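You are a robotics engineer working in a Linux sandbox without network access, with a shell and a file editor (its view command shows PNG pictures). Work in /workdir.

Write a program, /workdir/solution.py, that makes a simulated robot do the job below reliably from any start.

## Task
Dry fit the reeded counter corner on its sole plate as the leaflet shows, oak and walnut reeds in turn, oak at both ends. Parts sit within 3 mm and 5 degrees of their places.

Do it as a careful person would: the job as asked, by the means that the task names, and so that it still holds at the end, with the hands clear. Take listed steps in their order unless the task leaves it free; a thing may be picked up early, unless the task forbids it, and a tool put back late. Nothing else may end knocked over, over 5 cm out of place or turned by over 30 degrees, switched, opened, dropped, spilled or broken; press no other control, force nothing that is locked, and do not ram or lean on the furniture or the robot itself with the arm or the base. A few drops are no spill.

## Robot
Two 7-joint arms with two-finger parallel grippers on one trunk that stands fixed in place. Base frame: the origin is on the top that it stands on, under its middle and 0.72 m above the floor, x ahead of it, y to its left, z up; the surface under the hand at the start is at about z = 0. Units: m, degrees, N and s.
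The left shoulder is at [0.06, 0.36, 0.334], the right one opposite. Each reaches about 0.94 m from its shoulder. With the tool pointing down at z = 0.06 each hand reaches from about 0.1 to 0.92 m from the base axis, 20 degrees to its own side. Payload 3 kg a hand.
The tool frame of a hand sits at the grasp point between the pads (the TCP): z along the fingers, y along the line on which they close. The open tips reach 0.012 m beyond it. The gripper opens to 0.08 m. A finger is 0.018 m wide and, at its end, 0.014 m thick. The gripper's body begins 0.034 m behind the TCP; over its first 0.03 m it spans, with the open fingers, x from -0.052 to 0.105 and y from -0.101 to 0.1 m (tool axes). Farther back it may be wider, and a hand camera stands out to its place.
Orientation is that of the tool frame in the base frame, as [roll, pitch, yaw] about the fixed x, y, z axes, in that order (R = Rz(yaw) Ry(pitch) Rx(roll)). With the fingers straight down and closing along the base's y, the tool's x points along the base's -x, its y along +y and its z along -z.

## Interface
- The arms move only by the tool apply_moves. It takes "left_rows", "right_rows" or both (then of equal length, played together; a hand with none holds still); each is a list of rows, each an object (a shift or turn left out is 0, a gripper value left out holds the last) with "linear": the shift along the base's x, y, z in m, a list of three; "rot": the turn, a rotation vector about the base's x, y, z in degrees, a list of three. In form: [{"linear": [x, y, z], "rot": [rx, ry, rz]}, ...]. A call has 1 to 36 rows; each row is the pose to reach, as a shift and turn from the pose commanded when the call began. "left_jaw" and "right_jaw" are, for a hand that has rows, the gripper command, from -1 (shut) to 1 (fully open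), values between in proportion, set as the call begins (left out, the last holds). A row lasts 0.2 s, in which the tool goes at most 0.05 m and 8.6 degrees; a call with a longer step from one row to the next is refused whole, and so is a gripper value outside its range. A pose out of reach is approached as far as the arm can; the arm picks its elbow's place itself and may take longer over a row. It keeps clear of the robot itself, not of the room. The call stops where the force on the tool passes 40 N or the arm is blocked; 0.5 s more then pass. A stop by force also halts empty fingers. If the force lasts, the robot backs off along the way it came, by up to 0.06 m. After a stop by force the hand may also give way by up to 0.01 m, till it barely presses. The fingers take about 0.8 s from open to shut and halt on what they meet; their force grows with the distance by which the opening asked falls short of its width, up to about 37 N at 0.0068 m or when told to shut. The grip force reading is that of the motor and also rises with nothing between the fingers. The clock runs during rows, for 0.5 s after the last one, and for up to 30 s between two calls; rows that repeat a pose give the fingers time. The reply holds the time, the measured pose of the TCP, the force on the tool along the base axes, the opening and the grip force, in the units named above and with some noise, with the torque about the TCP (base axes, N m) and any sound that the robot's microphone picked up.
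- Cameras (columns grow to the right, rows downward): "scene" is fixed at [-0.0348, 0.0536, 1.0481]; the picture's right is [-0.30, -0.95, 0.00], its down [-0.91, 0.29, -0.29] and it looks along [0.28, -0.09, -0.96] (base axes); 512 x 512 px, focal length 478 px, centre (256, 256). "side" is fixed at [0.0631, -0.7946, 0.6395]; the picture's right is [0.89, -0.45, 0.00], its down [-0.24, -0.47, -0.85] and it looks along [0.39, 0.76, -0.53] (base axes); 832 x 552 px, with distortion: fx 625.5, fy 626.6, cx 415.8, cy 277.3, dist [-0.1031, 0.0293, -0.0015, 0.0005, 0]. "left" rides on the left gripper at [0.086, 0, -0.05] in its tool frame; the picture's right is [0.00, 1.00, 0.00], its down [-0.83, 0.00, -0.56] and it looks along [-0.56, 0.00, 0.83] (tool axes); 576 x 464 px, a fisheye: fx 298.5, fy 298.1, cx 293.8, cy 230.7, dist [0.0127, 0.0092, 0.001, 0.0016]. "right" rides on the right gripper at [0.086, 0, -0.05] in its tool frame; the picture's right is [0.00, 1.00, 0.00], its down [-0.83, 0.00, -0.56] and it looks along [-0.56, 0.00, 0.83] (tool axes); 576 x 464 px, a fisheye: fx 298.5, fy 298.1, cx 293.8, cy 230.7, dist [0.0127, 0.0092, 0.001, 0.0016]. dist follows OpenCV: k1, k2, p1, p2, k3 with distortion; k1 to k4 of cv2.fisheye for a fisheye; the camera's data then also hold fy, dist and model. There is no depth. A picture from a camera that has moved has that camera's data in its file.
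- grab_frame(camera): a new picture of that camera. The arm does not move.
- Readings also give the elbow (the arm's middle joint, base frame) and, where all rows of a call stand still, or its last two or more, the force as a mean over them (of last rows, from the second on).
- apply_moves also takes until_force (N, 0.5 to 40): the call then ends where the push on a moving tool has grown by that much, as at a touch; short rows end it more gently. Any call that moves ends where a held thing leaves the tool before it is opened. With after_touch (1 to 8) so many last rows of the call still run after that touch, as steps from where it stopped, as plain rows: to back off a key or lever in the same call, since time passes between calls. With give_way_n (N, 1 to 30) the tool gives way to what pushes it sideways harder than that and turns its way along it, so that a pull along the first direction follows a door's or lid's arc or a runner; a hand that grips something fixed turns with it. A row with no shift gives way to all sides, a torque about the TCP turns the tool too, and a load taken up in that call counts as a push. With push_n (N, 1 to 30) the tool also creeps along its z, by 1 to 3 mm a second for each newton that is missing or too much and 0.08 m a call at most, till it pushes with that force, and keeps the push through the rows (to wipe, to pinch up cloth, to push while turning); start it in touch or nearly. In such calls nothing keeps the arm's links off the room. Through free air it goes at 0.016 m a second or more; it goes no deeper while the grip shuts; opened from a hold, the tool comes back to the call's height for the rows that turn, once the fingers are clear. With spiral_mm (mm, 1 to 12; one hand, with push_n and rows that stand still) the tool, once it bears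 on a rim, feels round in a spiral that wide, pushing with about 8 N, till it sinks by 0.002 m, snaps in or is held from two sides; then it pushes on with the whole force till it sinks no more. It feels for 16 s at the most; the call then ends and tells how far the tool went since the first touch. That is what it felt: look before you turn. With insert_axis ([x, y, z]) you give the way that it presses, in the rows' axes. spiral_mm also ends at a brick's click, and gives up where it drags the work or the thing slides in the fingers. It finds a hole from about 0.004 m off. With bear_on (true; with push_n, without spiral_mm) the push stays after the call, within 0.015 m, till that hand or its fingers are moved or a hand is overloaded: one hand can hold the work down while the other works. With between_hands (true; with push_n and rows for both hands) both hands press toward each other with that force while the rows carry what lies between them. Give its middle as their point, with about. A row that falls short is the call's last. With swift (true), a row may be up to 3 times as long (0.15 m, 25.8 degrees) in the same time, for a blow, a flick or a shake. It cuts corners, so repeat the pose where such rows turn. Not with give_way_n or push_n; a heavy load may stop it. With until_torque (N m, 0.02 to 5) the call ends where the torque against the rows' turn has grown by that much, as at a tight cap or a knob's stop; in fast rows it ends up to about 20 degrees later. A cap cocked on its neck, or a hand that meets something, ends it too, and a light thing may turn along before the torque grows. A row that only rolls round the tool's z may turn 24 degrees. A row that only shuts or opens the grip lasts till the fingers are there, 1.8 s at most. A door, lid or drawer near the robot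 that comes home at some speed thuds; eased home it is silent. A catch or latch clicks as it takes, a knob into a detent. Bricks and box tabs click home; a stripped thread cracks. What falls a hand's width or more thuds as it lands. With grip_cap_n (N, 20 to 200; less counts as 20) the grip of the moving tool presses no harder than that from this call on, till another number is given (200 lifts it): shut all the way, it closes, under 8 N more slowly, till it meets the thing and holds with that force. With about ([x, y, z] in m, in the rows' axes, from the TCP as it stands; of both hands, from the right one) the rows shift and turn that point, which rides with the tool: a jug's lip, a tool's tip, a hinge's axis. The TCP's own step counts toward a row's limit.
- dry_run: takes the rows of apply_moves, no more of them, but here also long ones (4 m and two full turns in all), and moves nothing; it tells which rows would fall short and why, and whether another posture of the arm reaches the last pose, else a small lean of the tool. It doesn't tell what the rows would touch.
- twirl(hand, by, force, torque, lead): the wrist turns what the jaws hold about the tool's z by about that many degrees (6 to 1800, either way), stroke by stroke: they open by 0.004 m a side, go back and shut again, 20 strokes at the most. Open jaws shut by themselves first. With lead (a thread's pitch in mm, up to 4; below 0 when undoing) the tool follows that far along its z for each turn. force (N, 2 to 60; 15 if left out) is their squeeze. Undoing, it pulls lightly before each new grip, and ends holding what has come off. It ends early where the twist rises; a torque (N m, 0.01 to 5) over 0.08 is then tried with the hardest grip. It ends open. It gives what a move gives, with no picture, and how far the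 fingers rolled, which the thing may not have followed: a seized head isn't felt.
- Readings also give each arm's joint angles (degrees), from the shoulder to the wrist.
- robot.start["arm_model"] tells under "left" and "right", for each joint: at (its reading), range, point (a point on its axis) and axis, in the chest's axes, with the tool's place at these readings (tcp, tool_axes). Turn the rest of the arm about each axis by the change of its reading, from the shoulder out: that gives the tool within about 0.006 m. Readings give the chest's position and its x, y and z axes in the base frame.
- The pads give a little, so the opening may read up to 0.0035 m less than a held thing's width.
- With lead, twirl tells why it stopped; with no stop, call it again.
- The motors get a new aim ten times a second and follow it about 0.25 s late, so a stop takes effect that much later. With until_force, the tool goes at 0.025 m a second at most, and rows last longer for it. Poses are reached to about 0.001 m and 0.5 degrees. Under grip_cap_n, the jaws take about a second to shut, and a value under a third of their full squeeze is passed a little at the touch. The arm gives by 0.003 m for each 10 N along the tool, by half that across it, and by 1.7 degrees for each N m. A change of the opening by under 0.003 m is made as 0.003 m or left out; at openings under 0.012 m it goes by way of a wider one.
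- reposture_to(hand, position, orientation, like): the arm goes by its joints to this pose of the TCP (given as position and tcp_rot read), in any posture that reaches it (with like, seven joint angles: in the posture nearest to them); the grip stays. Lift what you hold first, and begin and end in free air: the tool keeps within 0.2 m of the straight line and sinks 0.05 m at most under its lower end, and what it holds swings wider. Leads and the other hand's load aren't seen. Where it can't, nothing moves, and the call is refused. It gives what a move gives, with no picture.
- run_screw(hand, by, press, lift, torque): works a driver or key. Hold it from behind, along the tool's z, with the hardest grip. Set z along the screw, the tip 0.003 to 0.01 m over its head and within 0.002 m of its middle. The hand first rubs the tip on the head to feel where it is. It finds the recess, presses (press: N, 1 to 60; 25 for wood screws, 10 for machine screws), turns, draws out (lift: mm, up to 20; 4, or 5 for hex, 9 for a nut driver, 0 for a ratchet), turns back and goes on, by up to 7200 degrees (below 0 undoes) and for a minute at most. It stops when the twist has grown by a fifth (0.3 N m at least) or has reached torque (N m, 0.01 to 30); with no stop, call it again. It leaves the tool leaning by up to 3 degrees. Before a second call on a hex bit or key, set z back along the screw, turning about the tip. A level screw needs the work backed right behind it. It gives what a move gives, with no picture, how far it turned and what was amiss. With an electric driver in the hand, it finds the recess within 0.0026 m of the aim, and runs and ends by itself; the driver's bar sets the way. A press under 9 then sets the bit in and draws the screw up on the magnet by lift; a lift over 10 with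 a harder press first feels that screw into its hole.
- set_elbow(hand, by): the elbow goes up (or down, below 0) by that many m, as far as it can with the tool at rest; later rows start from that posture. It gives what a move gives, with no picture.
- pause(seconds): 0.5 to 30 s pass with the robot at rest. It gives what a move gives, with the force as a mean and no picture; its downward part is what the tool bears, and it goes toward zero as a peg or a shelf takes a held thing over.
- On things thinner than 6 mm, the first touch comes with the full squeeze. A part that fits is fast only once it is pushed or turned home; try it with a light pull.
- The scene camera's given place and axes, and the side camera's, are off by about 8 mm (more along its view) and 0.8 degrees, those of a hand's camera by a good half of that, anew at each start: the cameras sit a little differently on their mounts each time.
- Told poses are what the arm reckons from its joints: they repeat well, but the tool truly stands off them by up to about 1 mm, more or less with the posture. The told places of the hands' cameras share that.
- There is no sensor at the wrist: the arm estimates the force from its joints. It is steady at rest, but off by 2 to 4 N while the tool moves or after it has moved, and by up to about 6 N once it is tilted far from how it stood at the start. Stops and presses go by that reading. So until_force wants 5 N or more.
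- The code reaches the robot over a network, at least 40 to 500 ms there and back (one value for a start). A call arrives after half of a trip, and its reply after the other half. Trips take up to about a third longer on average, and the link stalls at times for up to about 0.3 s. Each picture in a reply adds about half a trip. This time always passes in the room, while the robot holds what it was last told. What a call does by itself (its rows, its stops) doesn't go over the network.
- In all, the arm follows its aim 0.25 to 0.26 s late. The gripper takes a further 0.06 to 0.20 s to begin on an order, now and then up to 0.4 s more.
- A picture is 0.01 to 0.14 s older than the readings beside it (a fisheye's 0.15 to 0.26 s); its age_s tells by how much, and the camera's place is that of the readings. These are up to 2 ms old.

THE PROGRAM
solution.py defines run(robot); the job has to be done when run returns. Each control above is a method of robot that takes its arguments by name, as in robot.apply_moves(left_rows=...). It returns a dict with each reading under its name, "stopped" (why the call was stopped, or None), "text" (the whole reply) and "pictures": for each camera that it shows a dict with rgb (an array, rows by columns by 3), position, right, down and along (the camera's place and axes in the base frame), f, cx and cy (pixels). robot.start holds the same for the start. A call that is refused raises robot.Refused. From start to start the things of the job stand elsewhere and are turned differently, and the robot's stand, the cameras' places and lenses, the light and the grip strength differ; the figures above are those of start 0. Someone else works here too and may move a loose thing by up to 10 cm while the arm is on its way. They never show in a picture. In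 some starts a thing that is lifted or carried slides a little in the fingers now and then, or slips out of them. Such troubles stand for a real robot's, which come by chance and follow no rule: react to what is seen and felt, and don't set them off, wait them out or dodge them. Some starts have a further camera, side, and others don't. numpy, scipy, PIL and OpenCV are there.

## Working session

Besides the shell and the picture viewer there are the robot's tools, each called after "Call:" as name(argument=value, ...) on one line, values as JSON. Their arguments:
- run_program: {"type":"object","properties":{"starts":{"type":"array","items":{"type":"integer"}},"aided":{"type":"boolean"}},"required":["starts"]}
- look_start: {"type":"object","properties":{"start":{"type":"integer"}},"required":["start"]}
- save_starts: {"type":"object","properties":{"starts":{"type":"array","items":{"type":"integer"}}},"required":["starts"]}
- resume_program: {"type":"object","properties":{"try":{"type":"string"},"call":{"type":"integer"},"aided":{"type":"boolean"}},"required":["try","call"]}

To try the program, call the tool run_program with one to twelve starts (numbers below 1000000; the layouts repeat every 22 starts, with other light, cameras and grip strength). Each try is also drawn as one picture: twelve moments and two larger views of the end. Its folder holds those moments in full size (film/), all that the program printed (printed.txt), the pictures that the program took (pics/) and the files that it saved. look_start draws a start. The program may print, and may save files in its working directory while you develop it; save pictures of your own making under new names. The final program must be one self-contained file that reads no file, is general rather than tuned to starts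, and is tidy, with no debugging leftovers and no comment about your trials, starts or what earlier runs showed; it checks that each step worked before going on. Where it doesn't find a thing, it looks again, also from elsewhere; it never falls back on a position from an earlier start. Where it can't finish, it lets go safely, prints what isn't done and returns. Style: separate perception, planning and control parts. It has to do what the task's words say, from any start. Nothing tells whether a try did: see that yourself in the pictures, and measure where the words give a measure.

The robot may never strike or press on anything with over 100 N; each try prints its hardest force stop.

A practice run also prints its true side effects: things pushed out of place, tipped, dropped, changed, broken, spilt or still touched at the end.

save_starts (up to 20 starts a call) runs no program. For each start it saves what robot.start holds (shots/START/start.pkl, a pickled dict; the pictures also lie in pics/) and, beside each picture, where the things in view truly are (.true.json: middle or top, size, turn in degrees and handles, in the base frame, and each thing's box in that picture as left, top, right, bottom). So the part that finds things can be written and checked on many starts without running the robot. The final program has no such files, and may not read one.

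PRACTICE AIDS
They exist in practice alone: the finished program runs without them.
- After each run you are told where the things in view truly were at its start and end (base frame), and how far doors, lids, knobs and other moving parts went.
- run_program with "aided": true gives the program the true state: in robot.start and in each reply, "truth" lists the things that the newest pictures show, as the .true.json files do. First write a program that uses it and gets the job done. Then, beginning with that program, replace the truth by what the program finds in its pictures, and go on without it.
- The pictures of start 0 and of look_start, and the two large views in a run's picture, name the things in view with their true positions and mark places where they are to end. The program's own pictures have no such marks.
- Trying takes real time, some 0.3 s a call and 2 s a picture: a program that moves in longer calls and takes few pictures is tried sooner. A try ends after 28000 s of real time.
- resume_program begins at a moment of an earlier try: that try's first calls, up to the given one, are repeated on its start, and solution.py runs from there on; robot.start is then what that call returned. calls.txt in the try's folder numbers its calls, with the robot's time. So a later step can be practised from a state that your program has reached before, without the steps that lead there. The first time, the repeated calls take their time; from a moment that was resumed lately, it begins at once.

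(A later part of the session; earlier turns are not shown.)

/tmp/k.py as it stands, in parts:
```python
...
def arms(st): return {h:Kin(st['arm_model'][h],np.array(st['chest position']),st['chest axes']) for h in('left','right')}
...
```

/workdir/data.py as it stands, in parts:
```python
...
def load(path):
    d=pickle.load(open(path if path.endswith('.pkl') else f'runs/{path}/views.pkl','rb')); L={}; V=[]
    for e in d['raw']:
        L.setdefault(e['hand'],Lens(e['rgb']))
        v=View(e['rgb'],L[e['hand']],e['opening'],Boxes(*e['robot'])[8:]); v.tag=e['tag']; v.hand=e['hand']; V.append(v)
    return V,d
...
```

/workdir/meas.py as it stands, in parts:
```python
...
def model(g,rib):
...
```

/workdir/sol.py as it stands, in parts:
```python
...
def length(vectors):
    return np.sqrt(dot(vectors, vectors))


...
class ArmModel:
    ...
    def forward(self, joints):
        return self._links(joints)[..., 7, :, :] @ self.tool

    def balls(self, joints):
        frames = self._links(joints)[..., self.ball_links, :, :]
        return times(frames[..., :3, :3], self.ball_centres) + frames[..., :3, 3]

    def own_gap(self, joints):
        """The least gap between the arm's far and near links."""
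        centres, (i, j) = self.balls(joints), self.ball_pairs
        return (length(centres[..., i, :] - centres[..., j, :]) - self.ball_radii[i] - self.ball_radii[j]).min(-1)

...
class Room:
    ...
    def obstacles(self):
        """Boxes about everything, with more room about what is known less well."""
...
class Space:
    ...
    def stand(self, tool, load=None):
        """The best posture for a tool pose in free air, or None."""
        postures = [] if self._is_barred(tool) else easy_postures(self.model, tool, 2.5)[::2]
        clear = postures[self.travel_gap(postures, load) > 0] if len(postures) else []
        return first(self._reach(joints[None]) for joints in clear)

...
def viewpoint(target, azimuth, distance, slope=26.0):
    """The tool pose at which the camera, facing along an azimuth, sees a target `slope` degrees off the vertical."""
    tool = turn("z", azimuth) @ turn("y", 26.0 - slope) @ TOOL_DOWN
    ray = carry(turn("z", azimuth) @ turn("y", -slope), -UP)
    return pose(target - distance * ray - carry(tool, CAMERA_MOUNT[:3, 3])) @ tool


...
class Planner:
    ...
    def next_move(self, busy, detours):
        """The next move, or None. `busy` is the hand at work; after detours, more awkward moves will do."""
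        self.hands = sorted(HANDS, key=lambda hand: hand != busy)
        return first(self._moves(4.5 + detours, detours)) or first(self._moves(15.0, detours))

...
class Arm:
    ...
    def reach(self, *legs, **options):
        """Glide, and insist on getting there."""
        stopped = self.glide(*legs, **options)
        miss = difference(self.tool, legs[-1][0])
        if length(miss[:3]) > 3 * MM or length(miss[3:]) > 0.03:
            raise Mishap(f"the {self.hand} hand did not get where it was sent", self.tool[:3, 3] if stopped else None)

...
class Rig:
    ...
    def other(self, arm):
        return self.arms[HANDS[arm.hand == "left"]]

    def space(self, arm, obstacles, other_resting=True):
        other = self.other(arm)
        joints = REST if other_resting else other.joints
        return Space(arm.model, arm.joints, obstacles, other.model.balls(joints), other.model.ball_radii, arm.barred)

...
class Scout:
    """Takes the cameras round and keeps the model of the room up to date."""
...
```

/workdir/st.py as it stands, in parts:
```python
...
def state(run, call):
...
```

```bash
cd /workdir; cat >> st.py <<'E'
def swings(run):
    out=[]; f=open(f'runs/{run}/swings.pkl','rb')
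    while True:
        try: out.append(pickle.load(f))
        except EOFError: return out
E
cat > t18.py <<'E'
from st import *
np.set_printoptions(precision=2)
job=state('011_start14',65)
for e in swings(sys.argv[1]):
    a=job.rig.arms[e['hand']]; o=job.rig.other(a); Q=np.linspace(e['start'],e['goal'],21); P=a.model.forward(Q)[:,:3,3]
    bow=length(P-np.linspace(P[0],P[-1],21)).max(); sag=P[[0,-1],2].min()-P[:,2].min()
    c=a.model.balls(Q); oc=o.model.balls(e['other']); g=(length(c[:,:,None]-oc)-a.model.ball_radii[:,None]-o.model.ball_radii).min()
    if not e['ok'] or len(sys.argv)>2: print(e['call'],'ok' if e['ok'] else 'NO',e['hand'][0],np.degrees(e['start']).round().astype(int),np.degrees(e['goal']).round().astype(int),P[0],P[-1],'bow %.2f sag %.2f gap %.3f own %.2f'%(bow,sag,g,a.model.own_gap(Q).min()), np.abs(np.degrees(e['end']-e['goal'])).max().round() if e['ok'] else '')
E
python3 t18.py 012_start14 all | head -60
```

```text
3 NO r [  0 -19   4 132   1  67   3] [ 15 -60   0 105   0 105 -45] [ 0.51 -0.32  0.38] [ 0.21 -0.32  0.76] bow 0.07 sag 0.00 gap 0.320 own 0.28 
4 ok r [  0 -19   4 132   1  67   3] [  6 -40   8 121   3  86 -17] [ 0.51 -0.32  0.38] [ 0.41 -0.25  0.59] bow 0.02 sag 0.00 gap 0.293 own 0.28 1.0
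5 NO r [  7 -40   7 121   3  86 -17] [ 15 -60   0 105   0 105 -45] [ 0.41 -0.25  0.59] [ 0.21 -0.32  0.76] bow 0.02 sag 0.00 gap 0.297 own 0.29 
6 ok r [  7 -40   7 121   3  86 -17] [ 10 -57  -3 110   1 101 -39] [ 0.41 -0.25  0.59] [ 0.27 -0.34  0.72] bow 0.01 sag 0.00 gap 0.297 own 0.29 0.0
7 ok r [ 10 -57  -3 110   1 101 -39] [ 15 -60   0 105   0 105 -45] [ 0.27 -0.34  0.72] [ 0.21 -0.32  0.76] bow 0.00 sag 0.00 gap 0.457 own 0.29 1.0
8 ok l [ 11  -4   5 116   0  68  16] [-35 -21  48 152  22  45  98] [0.57 0.21 0.38] [0.46 0.28 0.22] bow 0.03 sag 0.00 gap 0.449 own 0.18 2.0
9 ok l [-33 -20  46 152  22  44  99] [136   2 -65 138   3  42  86] [0.46 0.28 0.22] [ 0.22 -0.1   0.21] bow 0.07 sag 0.00 gap 0.115 own 0.18 0.0
10 ok l [136   2 -65 138   3  42  85] [ 76 -29 -32 121   1  73  20] [ 0.22 -0.1   0.21] [0.4  0.06 0.5 ] bow 0.05 sag 0.00 gap 0.116 own 0.23 4.0
11 NO l [ 72 -28 -30 121   3  74  19] [ 15 -60   0 105   0 105 -45] [0.4  0.06 0.5 ] [0.21 0.32 0.76] bow 0.08 sag 0.00 gap 0.350 own 0.29 
12 ok l [ 72 -28 -30 121   3  74  19] [ 43 -45 -10 114   3  95 -20] [0.4  0.06 0.5 ] [0.33 0.21 0.66] bow 0.02 sag 0.00 gap 0.350 own 0.30 1.0
13 ok l [ 43 -46 -10 114   3  94 -19] [ 15 -60   0 105   0 105 -45] [0.33 0.21 0.66] [0.21 0.32 0.76] bow 0.02 sag 0.00 gap 0.425 own 0.29 1.0
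14 ok r [ 15 -60   0 105   0 105 -45] [ 56 -11  -3 145  -1  45  32] [ 0.21 -0.32  0.76] [ 0.33 -0.01  0.24] bow 0.14 sag 0.00 gap 0.254 own 0.23 2.0
15 ok r [ 54 -10  -1 145   0  45  32] [ 26 -30   0 159   0  51   3] [ 0.33 -0.    0.24] [ 0.38 -0.21  0.27] bow 0.02 sag 0.00 gap 0.253 own 0.17 0.0
16 NO r [ 26 -30   0 159   0  51   2] [ 15 -60   0 105   0 105 -45] [ 0.38 -0.2   0.27] [ 0.21 -0.32  0.76] bow 0.10 sag 0.00 gap 0.438 own 0.17 
17 ok r [ 26 -30   0 159   0  51   2] [ 17 -51   0 122   5  89 -34] [ 0.38 -0.2   0.27] [ 0.34 -0.26  0.64] bow 0.05 sag 0.00 gap 0.438 own 0.17 0.0
18 ok r [ 17 -51   0 122   5  89 -34] [ 15 -60   0 105   0 105 -45] [ 0.34 -0.26  0.64] [ 0.21 -0.32  0.76] bow 0.01 sag 0.00 gap 0.463 own 0.29 1.0
19 ok l [ 16 -60   0 105   0 105 -45] [  1 -18   3 163   2  35 -35] [0.21 0.32 0.76] [0.42 0.33 0.19] bow 0.14 sag 0.00 gap 0.464 own 0.15 1.0
20 ok l [  2 -18   3 163   2  35 -34] [  50    7    4  134   -1   39 -188] [0.42 0.33 0.19] [ 0.36 -0.06  0.18] bow 0.05 sag 0.00 gap 0.242 own 0.15 5.0
21 ok l [  45    7    9  134   -2   39 -188] [  30  -26    5  120   -1   72 -116] [ 0.36 -0.06  0.18] [0.44 0.1  0.54] bow 0.04 sag 0.00 gap 0.242 own 0.26 0.0
22 NO l [  30  -27    5  119   -1   72 -116] [ 15 -60   0 105   0 105 -45] [0.44 0.1  0.54] [0.21 0.32 0.76] bow 0.05 sag 0.00 gap 0.354 own 0.29 
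23 ok l [  30  -27    5  119   -1   72 -116] [ 27 -46   8 118  -2  92 -84] [0.44 0.1  0.54] [0.31 0.17 0.63] bow 0.01 sag 0.00 gap 0.353 own 0.30 1.0
24 ok l [ 28 -46   7 118  -3  92 -84] [ 15 -60   0 105   0 105 -45] [0.31 0.18 0.63] [0.21 0.32 0.76] bow 0.02 sag 0.00 gap 0.377 own 0.29 1.0
25 ok r [ 16 -60   0 105   0 105 -45] [-22 -49  44 124  26  78  27] [ 0.21 -0.32  0.76] [ 0.4  -0.09  0.51] bow 0.06 sag 0.00 gap 0.277 own 0.29 2.0
26 ok r [-20 -47  43 125  24  77  28] [-59 -38  88 144  52  51  98] [ 0.4  -0.09  0.51] [ 0.46 -0.17  0.18] bow 0.04 sag 0.00 gap 0.283 own 0.22 1.0
27 ok r [-59 -39  88 144  53  52  98] [  5  -3  42 118  28  53  23] [ 0.46 -0.16  0.18] [0.42 0.1  0.38] bow 0.06 sag 0.00 gap 0.285 own 0.22 1.0
28 ok r [  6  -2  41 118  27  53  24] [ 70  33  -5  93   3  54 -51] [0.42 0.1  0.38] [0.34 0.27 0.19] bow 0.03 sag 0.00 gap 0.116 own 0.33 1.0
29 ok r [ 71  34  -6  92   4  55 -52] [ 43 -13  -3  99   2  80 -48] [0.34 0.27 0.19] [ 0.46 -0.02  0.6 ] bow 0.06 sag 0.00 gap 0.115 own 0.35 1.0
30 NO r [ 44 -13  -4  98   2  80 -48] [ 15 -60   0 105   0 105 -45] [ 0.46 -0.02  0.6 ] [ 0.21 -0.32  0.76] bow 0.06 sag 0.00 gap 0.318 own 0.29 
31 ok r [ 44 -13  -4  98   2  80 -48] [ 26 -37  -6 103   6  93 -48] [ 0.46 -0.02  0.6 ] [ 0.39 -0.24  0.7 ] bow 0.02 sag 0.00 gap 0.318 own 0.31 0.0
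32 NO r [ 25 -37  -6 103   6  94 -48] [ 15 -60   0 105   0 105 -45] [ 0.39 -0.24  0.7 ] [ 0.21 -0.32  0.76] bow 0.01 sag 0.00 gap 0.478 own 0.29 
33 ok r [ 25 -37  -6 103   6  94 -48] [ 26 -45  -1 100   1 101 -49] [ 0.39 -0.24  0.7 ] [ 0.3  -0.25  0.75] bow 0.00 sag 0.00 gap 0.464 own 0.30 1.0
34 ok r [ 25 -45  -1 100   1 101 -49] [ 15 -60   0 105   0 105 -45] [ 0.3  -0.25  0.75] [ 0.21 -0.32  0.76] bow 0.01 sag 0.00 gap 0.463 own 0.29 1.0
35 ok l [ 16 -60   0 105   0 105 -45] [120  33 -82 127  41  56  98] [0.21 0.32 0.76] [0.46 0.01 0.22] bow 0.16 sag 0.00 gap 0.282 own 0.29 1.0
36 ok l [120  32 -82 127  40  55  99] [ 91  29 -41 111  20  57  22] [0.46 0.01 0.22] [ 0.42 -0.11  0.17] bow 0.01 sag 0.00 gap 0.212 own 0.30 0.0
37 ok l [ 91  29 -41 111  20  57  22] [ 62  26   0  95   0  59 -55] [ 0.42 -0.1   0.17] [ 0.38 -0.23  0.25] bow 0.02 sag 0.00 gap 0.176 own 0.36 2.0
38 ok l [ 60  26   2  95  -1  59 -55] [ 38 -17   1 100   0  82 -50] [ 0.38 -0.23  0.25] [0.45 0.05 0.61] bow 0.05 sag 0.00 gap 0.178 own 0.34 0.0
39 NO l [ 38 -17   1 100   0  82 -50] [ 15 -60   0 105   0 105 -45] [0.45 0.05 0.61] [0.21 0.32 0.76] bow 0.05 sag 0.00 gap 0.324 own 0.29 
40 NO l [ 38 -17   1 100   0  82 -50] [ 16 -56  -1 104   2  98 -44] [0.45 0.05 0.61] [0.25 0.31 0.77] bow 0.04 sag 0.00 gap 0.324 own 0.31 
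41 ok l [ 38 -17   1 100   0  82 -50] [ 27 -30   2 100  -1  96 -48] [0.45 0.05 0.61] [0.39 0.17 0.68] bow 0.01 sag 0.00 gap 0.324 own 0.31 0.0
42 NO l [ 27 -30   2 100  -1  95 -48] [ 15 -60   0 105   0 105 -45] [0.39 0.17 0.68] [0.21 0.32 0.76] bow 0.02 sag 0.00 gap 0.396 own 0.29 
43 ok l [ 27 -30   2 100  -1  95 -48] [ 22 -45   4  97   5  95 -47] [0.39 0.17 0.68] [0.29 0.21 0.79] bow 0.01 sag 0.00 gap 0.396 own 0.31 0.0
44 ok l [ 22 -45   4  97   5  95 -48] [ 15 -60   0 105   0 105 -45] [0.29 0.21 0.79] [0.21 0.32 0.76] bow 0.01 sag 0.00 gap 0.426 own 0.29 1.0
45 ok r [ 16 -60   0 105   0 105 -45] [  40    3    2  139    0   38 -188] [ 0.21 -0.32  0.76] [ 0.42 -0.03  0.19] bow 0.15 sag 0.00 gap 0.329 own 0.25 2.0
46 ok r [  38    3    4  139    0   38 -188] [ 72   9   0 122   0  49 -64] [ 0.42 -0.03  0.19] [0.23 0.17 0.24] bow 0.02 sag 0.00 gap 0.124 own 0.25 2.0
47 ok r [ 71   9   1 122   0  49 -63] [ 43 -26   1 114   0  77 -54] [0.23 0.17 0.24] [ 0.39 -0.04  0.57] bow 0.05 sag 0.00 gap 0.123 own 0.31 0.0
48 NO r [ 42 -26   1 114   0  77 -54] [ 15 -60   0 105   0 105 -45] [ 0.39 -0.04  0.57] [ 0.21 -0.32  0.76] bow 0.05 sag 0.00 gap 0.315 own 0.29 
49 ok r [ 42 -26   1 114   0  77 -54] [ 24 -49  -1 111  -3 102 -53] [ 0.39 -0.04  0.57] [ 0.3  -0.27  0.68] bow 0.02 sag 0.00 gap 0.315 own 0.29 0.0
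50 ok r [ 24 -49   0 111  -3 102 -53] [ 15 -60   0 105   0 105 -45] [ 0.3  -0.27  0.68] [ 0.21 -0.32  0.76] bow 0.01 sag 0.00 gap 0.462 own 0.29 1.0
51 ok l [ 15 -60   0 105   0 105 -45] [ 36  -8   1  88  -1  85 -29] [0.22 0.32 0.76] [0.49 0.04 0.63] bow 0.06 sag 0.00 gap 0.326 own 0.29 2.0
52 ok l [ 34  -8   2  88  -1  85 -29] [ 57  44   2  72  -2  64 -14] [0.49 0.04 0.63] [ 0.46 -0.28  0.21] bow 0.06 sag 0.00 gap 0.211 own 0.33 2.0
53 ok l [ 55  44   4  72  -3  64 -13] [ 32 -35   1 168   1  47  11] [ 0.46 -0.27  0.21] [0.32 0.19 0.23] bow 0.09 sag 0.00 gap 0.213 own 0.13 0.0
54 NO l [ 32 -36   0 168   0  47  11] [ 15 -60   0 105   0 105 -45] [0.32 0.19 0.23] [0.21 0.32 0.76] bow 0.11 sag 0.00 gap 0.400 own 0.12 
55 ok l [ 32 -36   0 168   0  47  11] [ 27 -42   5 155   3  64  -3] [0.32 0.19 0.23] [0.35 0.18 0.35] bow 0.01 sag 0.00 gap 0.399 own 0.12 0.0
56 ok l [ 27 -42   5 154   3  64  -3] [ 15 -60   0 105   0 105 -45] [0.35 0.18 0.35] [0.21 0.32 0.76] bow 0.07 sag 0.00 gap 0.406 own 0.16 1.0
57 ok r [ 16 -60   0 105   0 105 -44] [ 35 -12  -2  92   1  86 -25] [ 0.21 -0.32  0.76] [ 0.49 -0.08  0.63] bow 0.05 sag 0.00 gap 0.364 own 0.29 2.0
58 ok r [ 33 -12   0  91   1  86 -25] [54 36 -4 78  3 66 -6] [ 0.49 -0.08  0.63] [0.52 0.2  0.26] bow 0.05 sag 0.00 gap 0.275 own 0.32 1.0
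59 ok r [53 36 -3 78  2 67 -5] [  62   49   -2   63    1   68 -138] [0.52 0.2  0.26] [0.43 0.31 0.21] bow 0.01 sag 0.00 gap 0.178 own 0.36 5.0
60 ok r [  60   49    3   63   -2   68 -137] [ 37  -6   2  84  -1  87 -91] [0.43 0.31 0.21] [ 0.49 -0.02  0.64] bow 0.06 sag 0.00 gap 0.179 own 0.32 8.0
61 NO r [ 45  -6  -6  84  -2  87 -90] [ 15 -60   0 105   0 105 -45] [ 0.49 -0.02  0.64] [ 0.21 -0.32  0.76] bow 0.07 sag 0.00 gap 0.316 own 0.29 
62 ok r [ 45  -6  -6  84  -2  87 -90] [ 27 -31  -3  93   0  97 -68] [ 0.49 -0.02  0.64] [ 0.4  -0.22  0.73] bow 0.02 sag 0.00 gap 0.316 own 0.29 0.0
```

```bash
cd /workdir; cat > t16.py <<'E'
from st import *
np.set_printoptions(precision=2)
for run,c in (('011_start1',739),('011_start1',750),('011_start1',757),('011_start1',764)):
    job=state(run,c); m=job.planner.next_move('left',0); a=job.rig.arms[m.hand]; o=job.rig.other(a)
    print(np.degrees(a.joints),np.degrees(o.joints),np.degrees(m.reach.joints),a.model.forward(m.reach.joints)[:3,3], a.opening)
job=state('011_start14',372)
a=job.rig.arms['left']; print(np.degrees(a.joints))
place=np.array([.38,-.06,0])
for az in (-110,0):
  for swivel, farther, slope in Scout.VARIANTS:
    tool = viewpoint(place, az + swivel, .36 + farther, slope); r=job.rig.space(a, job.room.obstacles()).stand(tool)
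    if r: print(np.degrees(r.joints),tool[:3,3]); break
E
python3 t16.py; python3 t18.py 012_start14 | tail -8
```

```text
[ 15.9 -59.8   0.  104.9  -0.6 105.1 -44.3] [ 29.  -10.2  -0.9 160.8  -1.9  26.8  30. ] [ 59.31  19.73  -1.63 103.88   0.66  56.41  57.02] [0.4  0.18 0.25] 0.034
[ 44.9  16.2   6.2 110.1   3.2  57.1  42.2] [-132.6  -58.5   -5.4   90.1   61.6  168.6 -135.5] [ 59.31  19.73  -1.63 103.88   0.66  56.41  57.02] [0.4  0.18 0.25] 0.034
[ 54.6  20.9 -12.6 103.2  -4.6  63.3  28.5] [-132.6  -58.5   -5.4   90.1   61.6  168.6 -135.5] [ 59.31  19.73  -1.63 103.88   0.66  56.41  57.02] [0.4  0.18 0.25] 0.034
[ 51.6  22.3  -0.4 112.8   1.7  52.1   1. ] [-132.6  -58.5   -5.4   90.1   61.6  168.6 -135.5] [ 59.31  19.73  -1.63 103.88   0.66  56.41  57.02] [0.4  0.18 0.25] 0.034
[ 37.5   2.3  15.2 128.2  -1.3  49.4 -16.8]
[ 53.15  -5.12  -7.39 133.83  -0.84  51.26 -63.68] [0.4  0.01 0.27]
[ 74.39  -6.12 -14.86 134.78  -2.01  51.15  60.87] [ 0.31 -0.06  0.27]
54 NO l [ 32 -36   0 168   0  47  11] [ 15 -60   0 105   0 105 -45] [0.32 0.19 0.23] [0.21 0.32 0.76] bow 0.11 sag 0.00 gap 0.400 own 0.12 
61 NO r [ 45  -6  -6  84  -2  87 -90] [ 15 -60   0 105   0 105 -45] [ 0.49 -0.02  0.64] [ 0.21 -0.32  0.76] bow 0.07 sag 0.00 gap 0.316 own 0.29 
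63 NO r [ 27 -31  -3  94   0  97 -68] [ 15 -60   0 105   0 105 -45] [ 0.4  -0.22  0.73] [ 0.21 -0.32  0.76] bow 0.02 sag 0.00 gap 0.452 own 0.29 
70 NO l [ 42 -34   1 124   1  75   1] [ 15 -60   0 105   0 105 -45] [0.36 0.08 0.55] [0.21 0.32 0.76] bow 0.05 sag 0.00 gap 0.318 own 0.29 
75 NO r [ 12 -13  -4 153  -1  39 -18] [ 15 -60   0 105   0 105 -45] [ 0.46 -0.31  0.21] [ 0.21 -0.32  0.76] bow 0.13 sag 0.00 gap 0.475 own 0.20 
80 NO l [ 43 -12  16 149   5  43  94] [ 15 -60   0 105   0 105 -45] [ 0.28 -0.01  0.23] [0.21 0.32 0.76] bow 0.15 sag 0.00 gap 0.093 own 0.21 
90 NO l [ 21 -23   3 161   2  42 -89] [ 15 -60   0 105   0 105 -45] [0.39 0.21 0.22] [0.21 0.32 0.76] bow 0.12 sag 0.00 gap 0.254 own 0.16 
91 NO l [ 21 -23   3 161   2  42 -89] [ 13 -58  -1 110   2  92 -55] [0.39 0.21 0.22] [0.28 0.31 0.76] bow 0.11 sag 0.00 gap 0.259 own 0.16 
```

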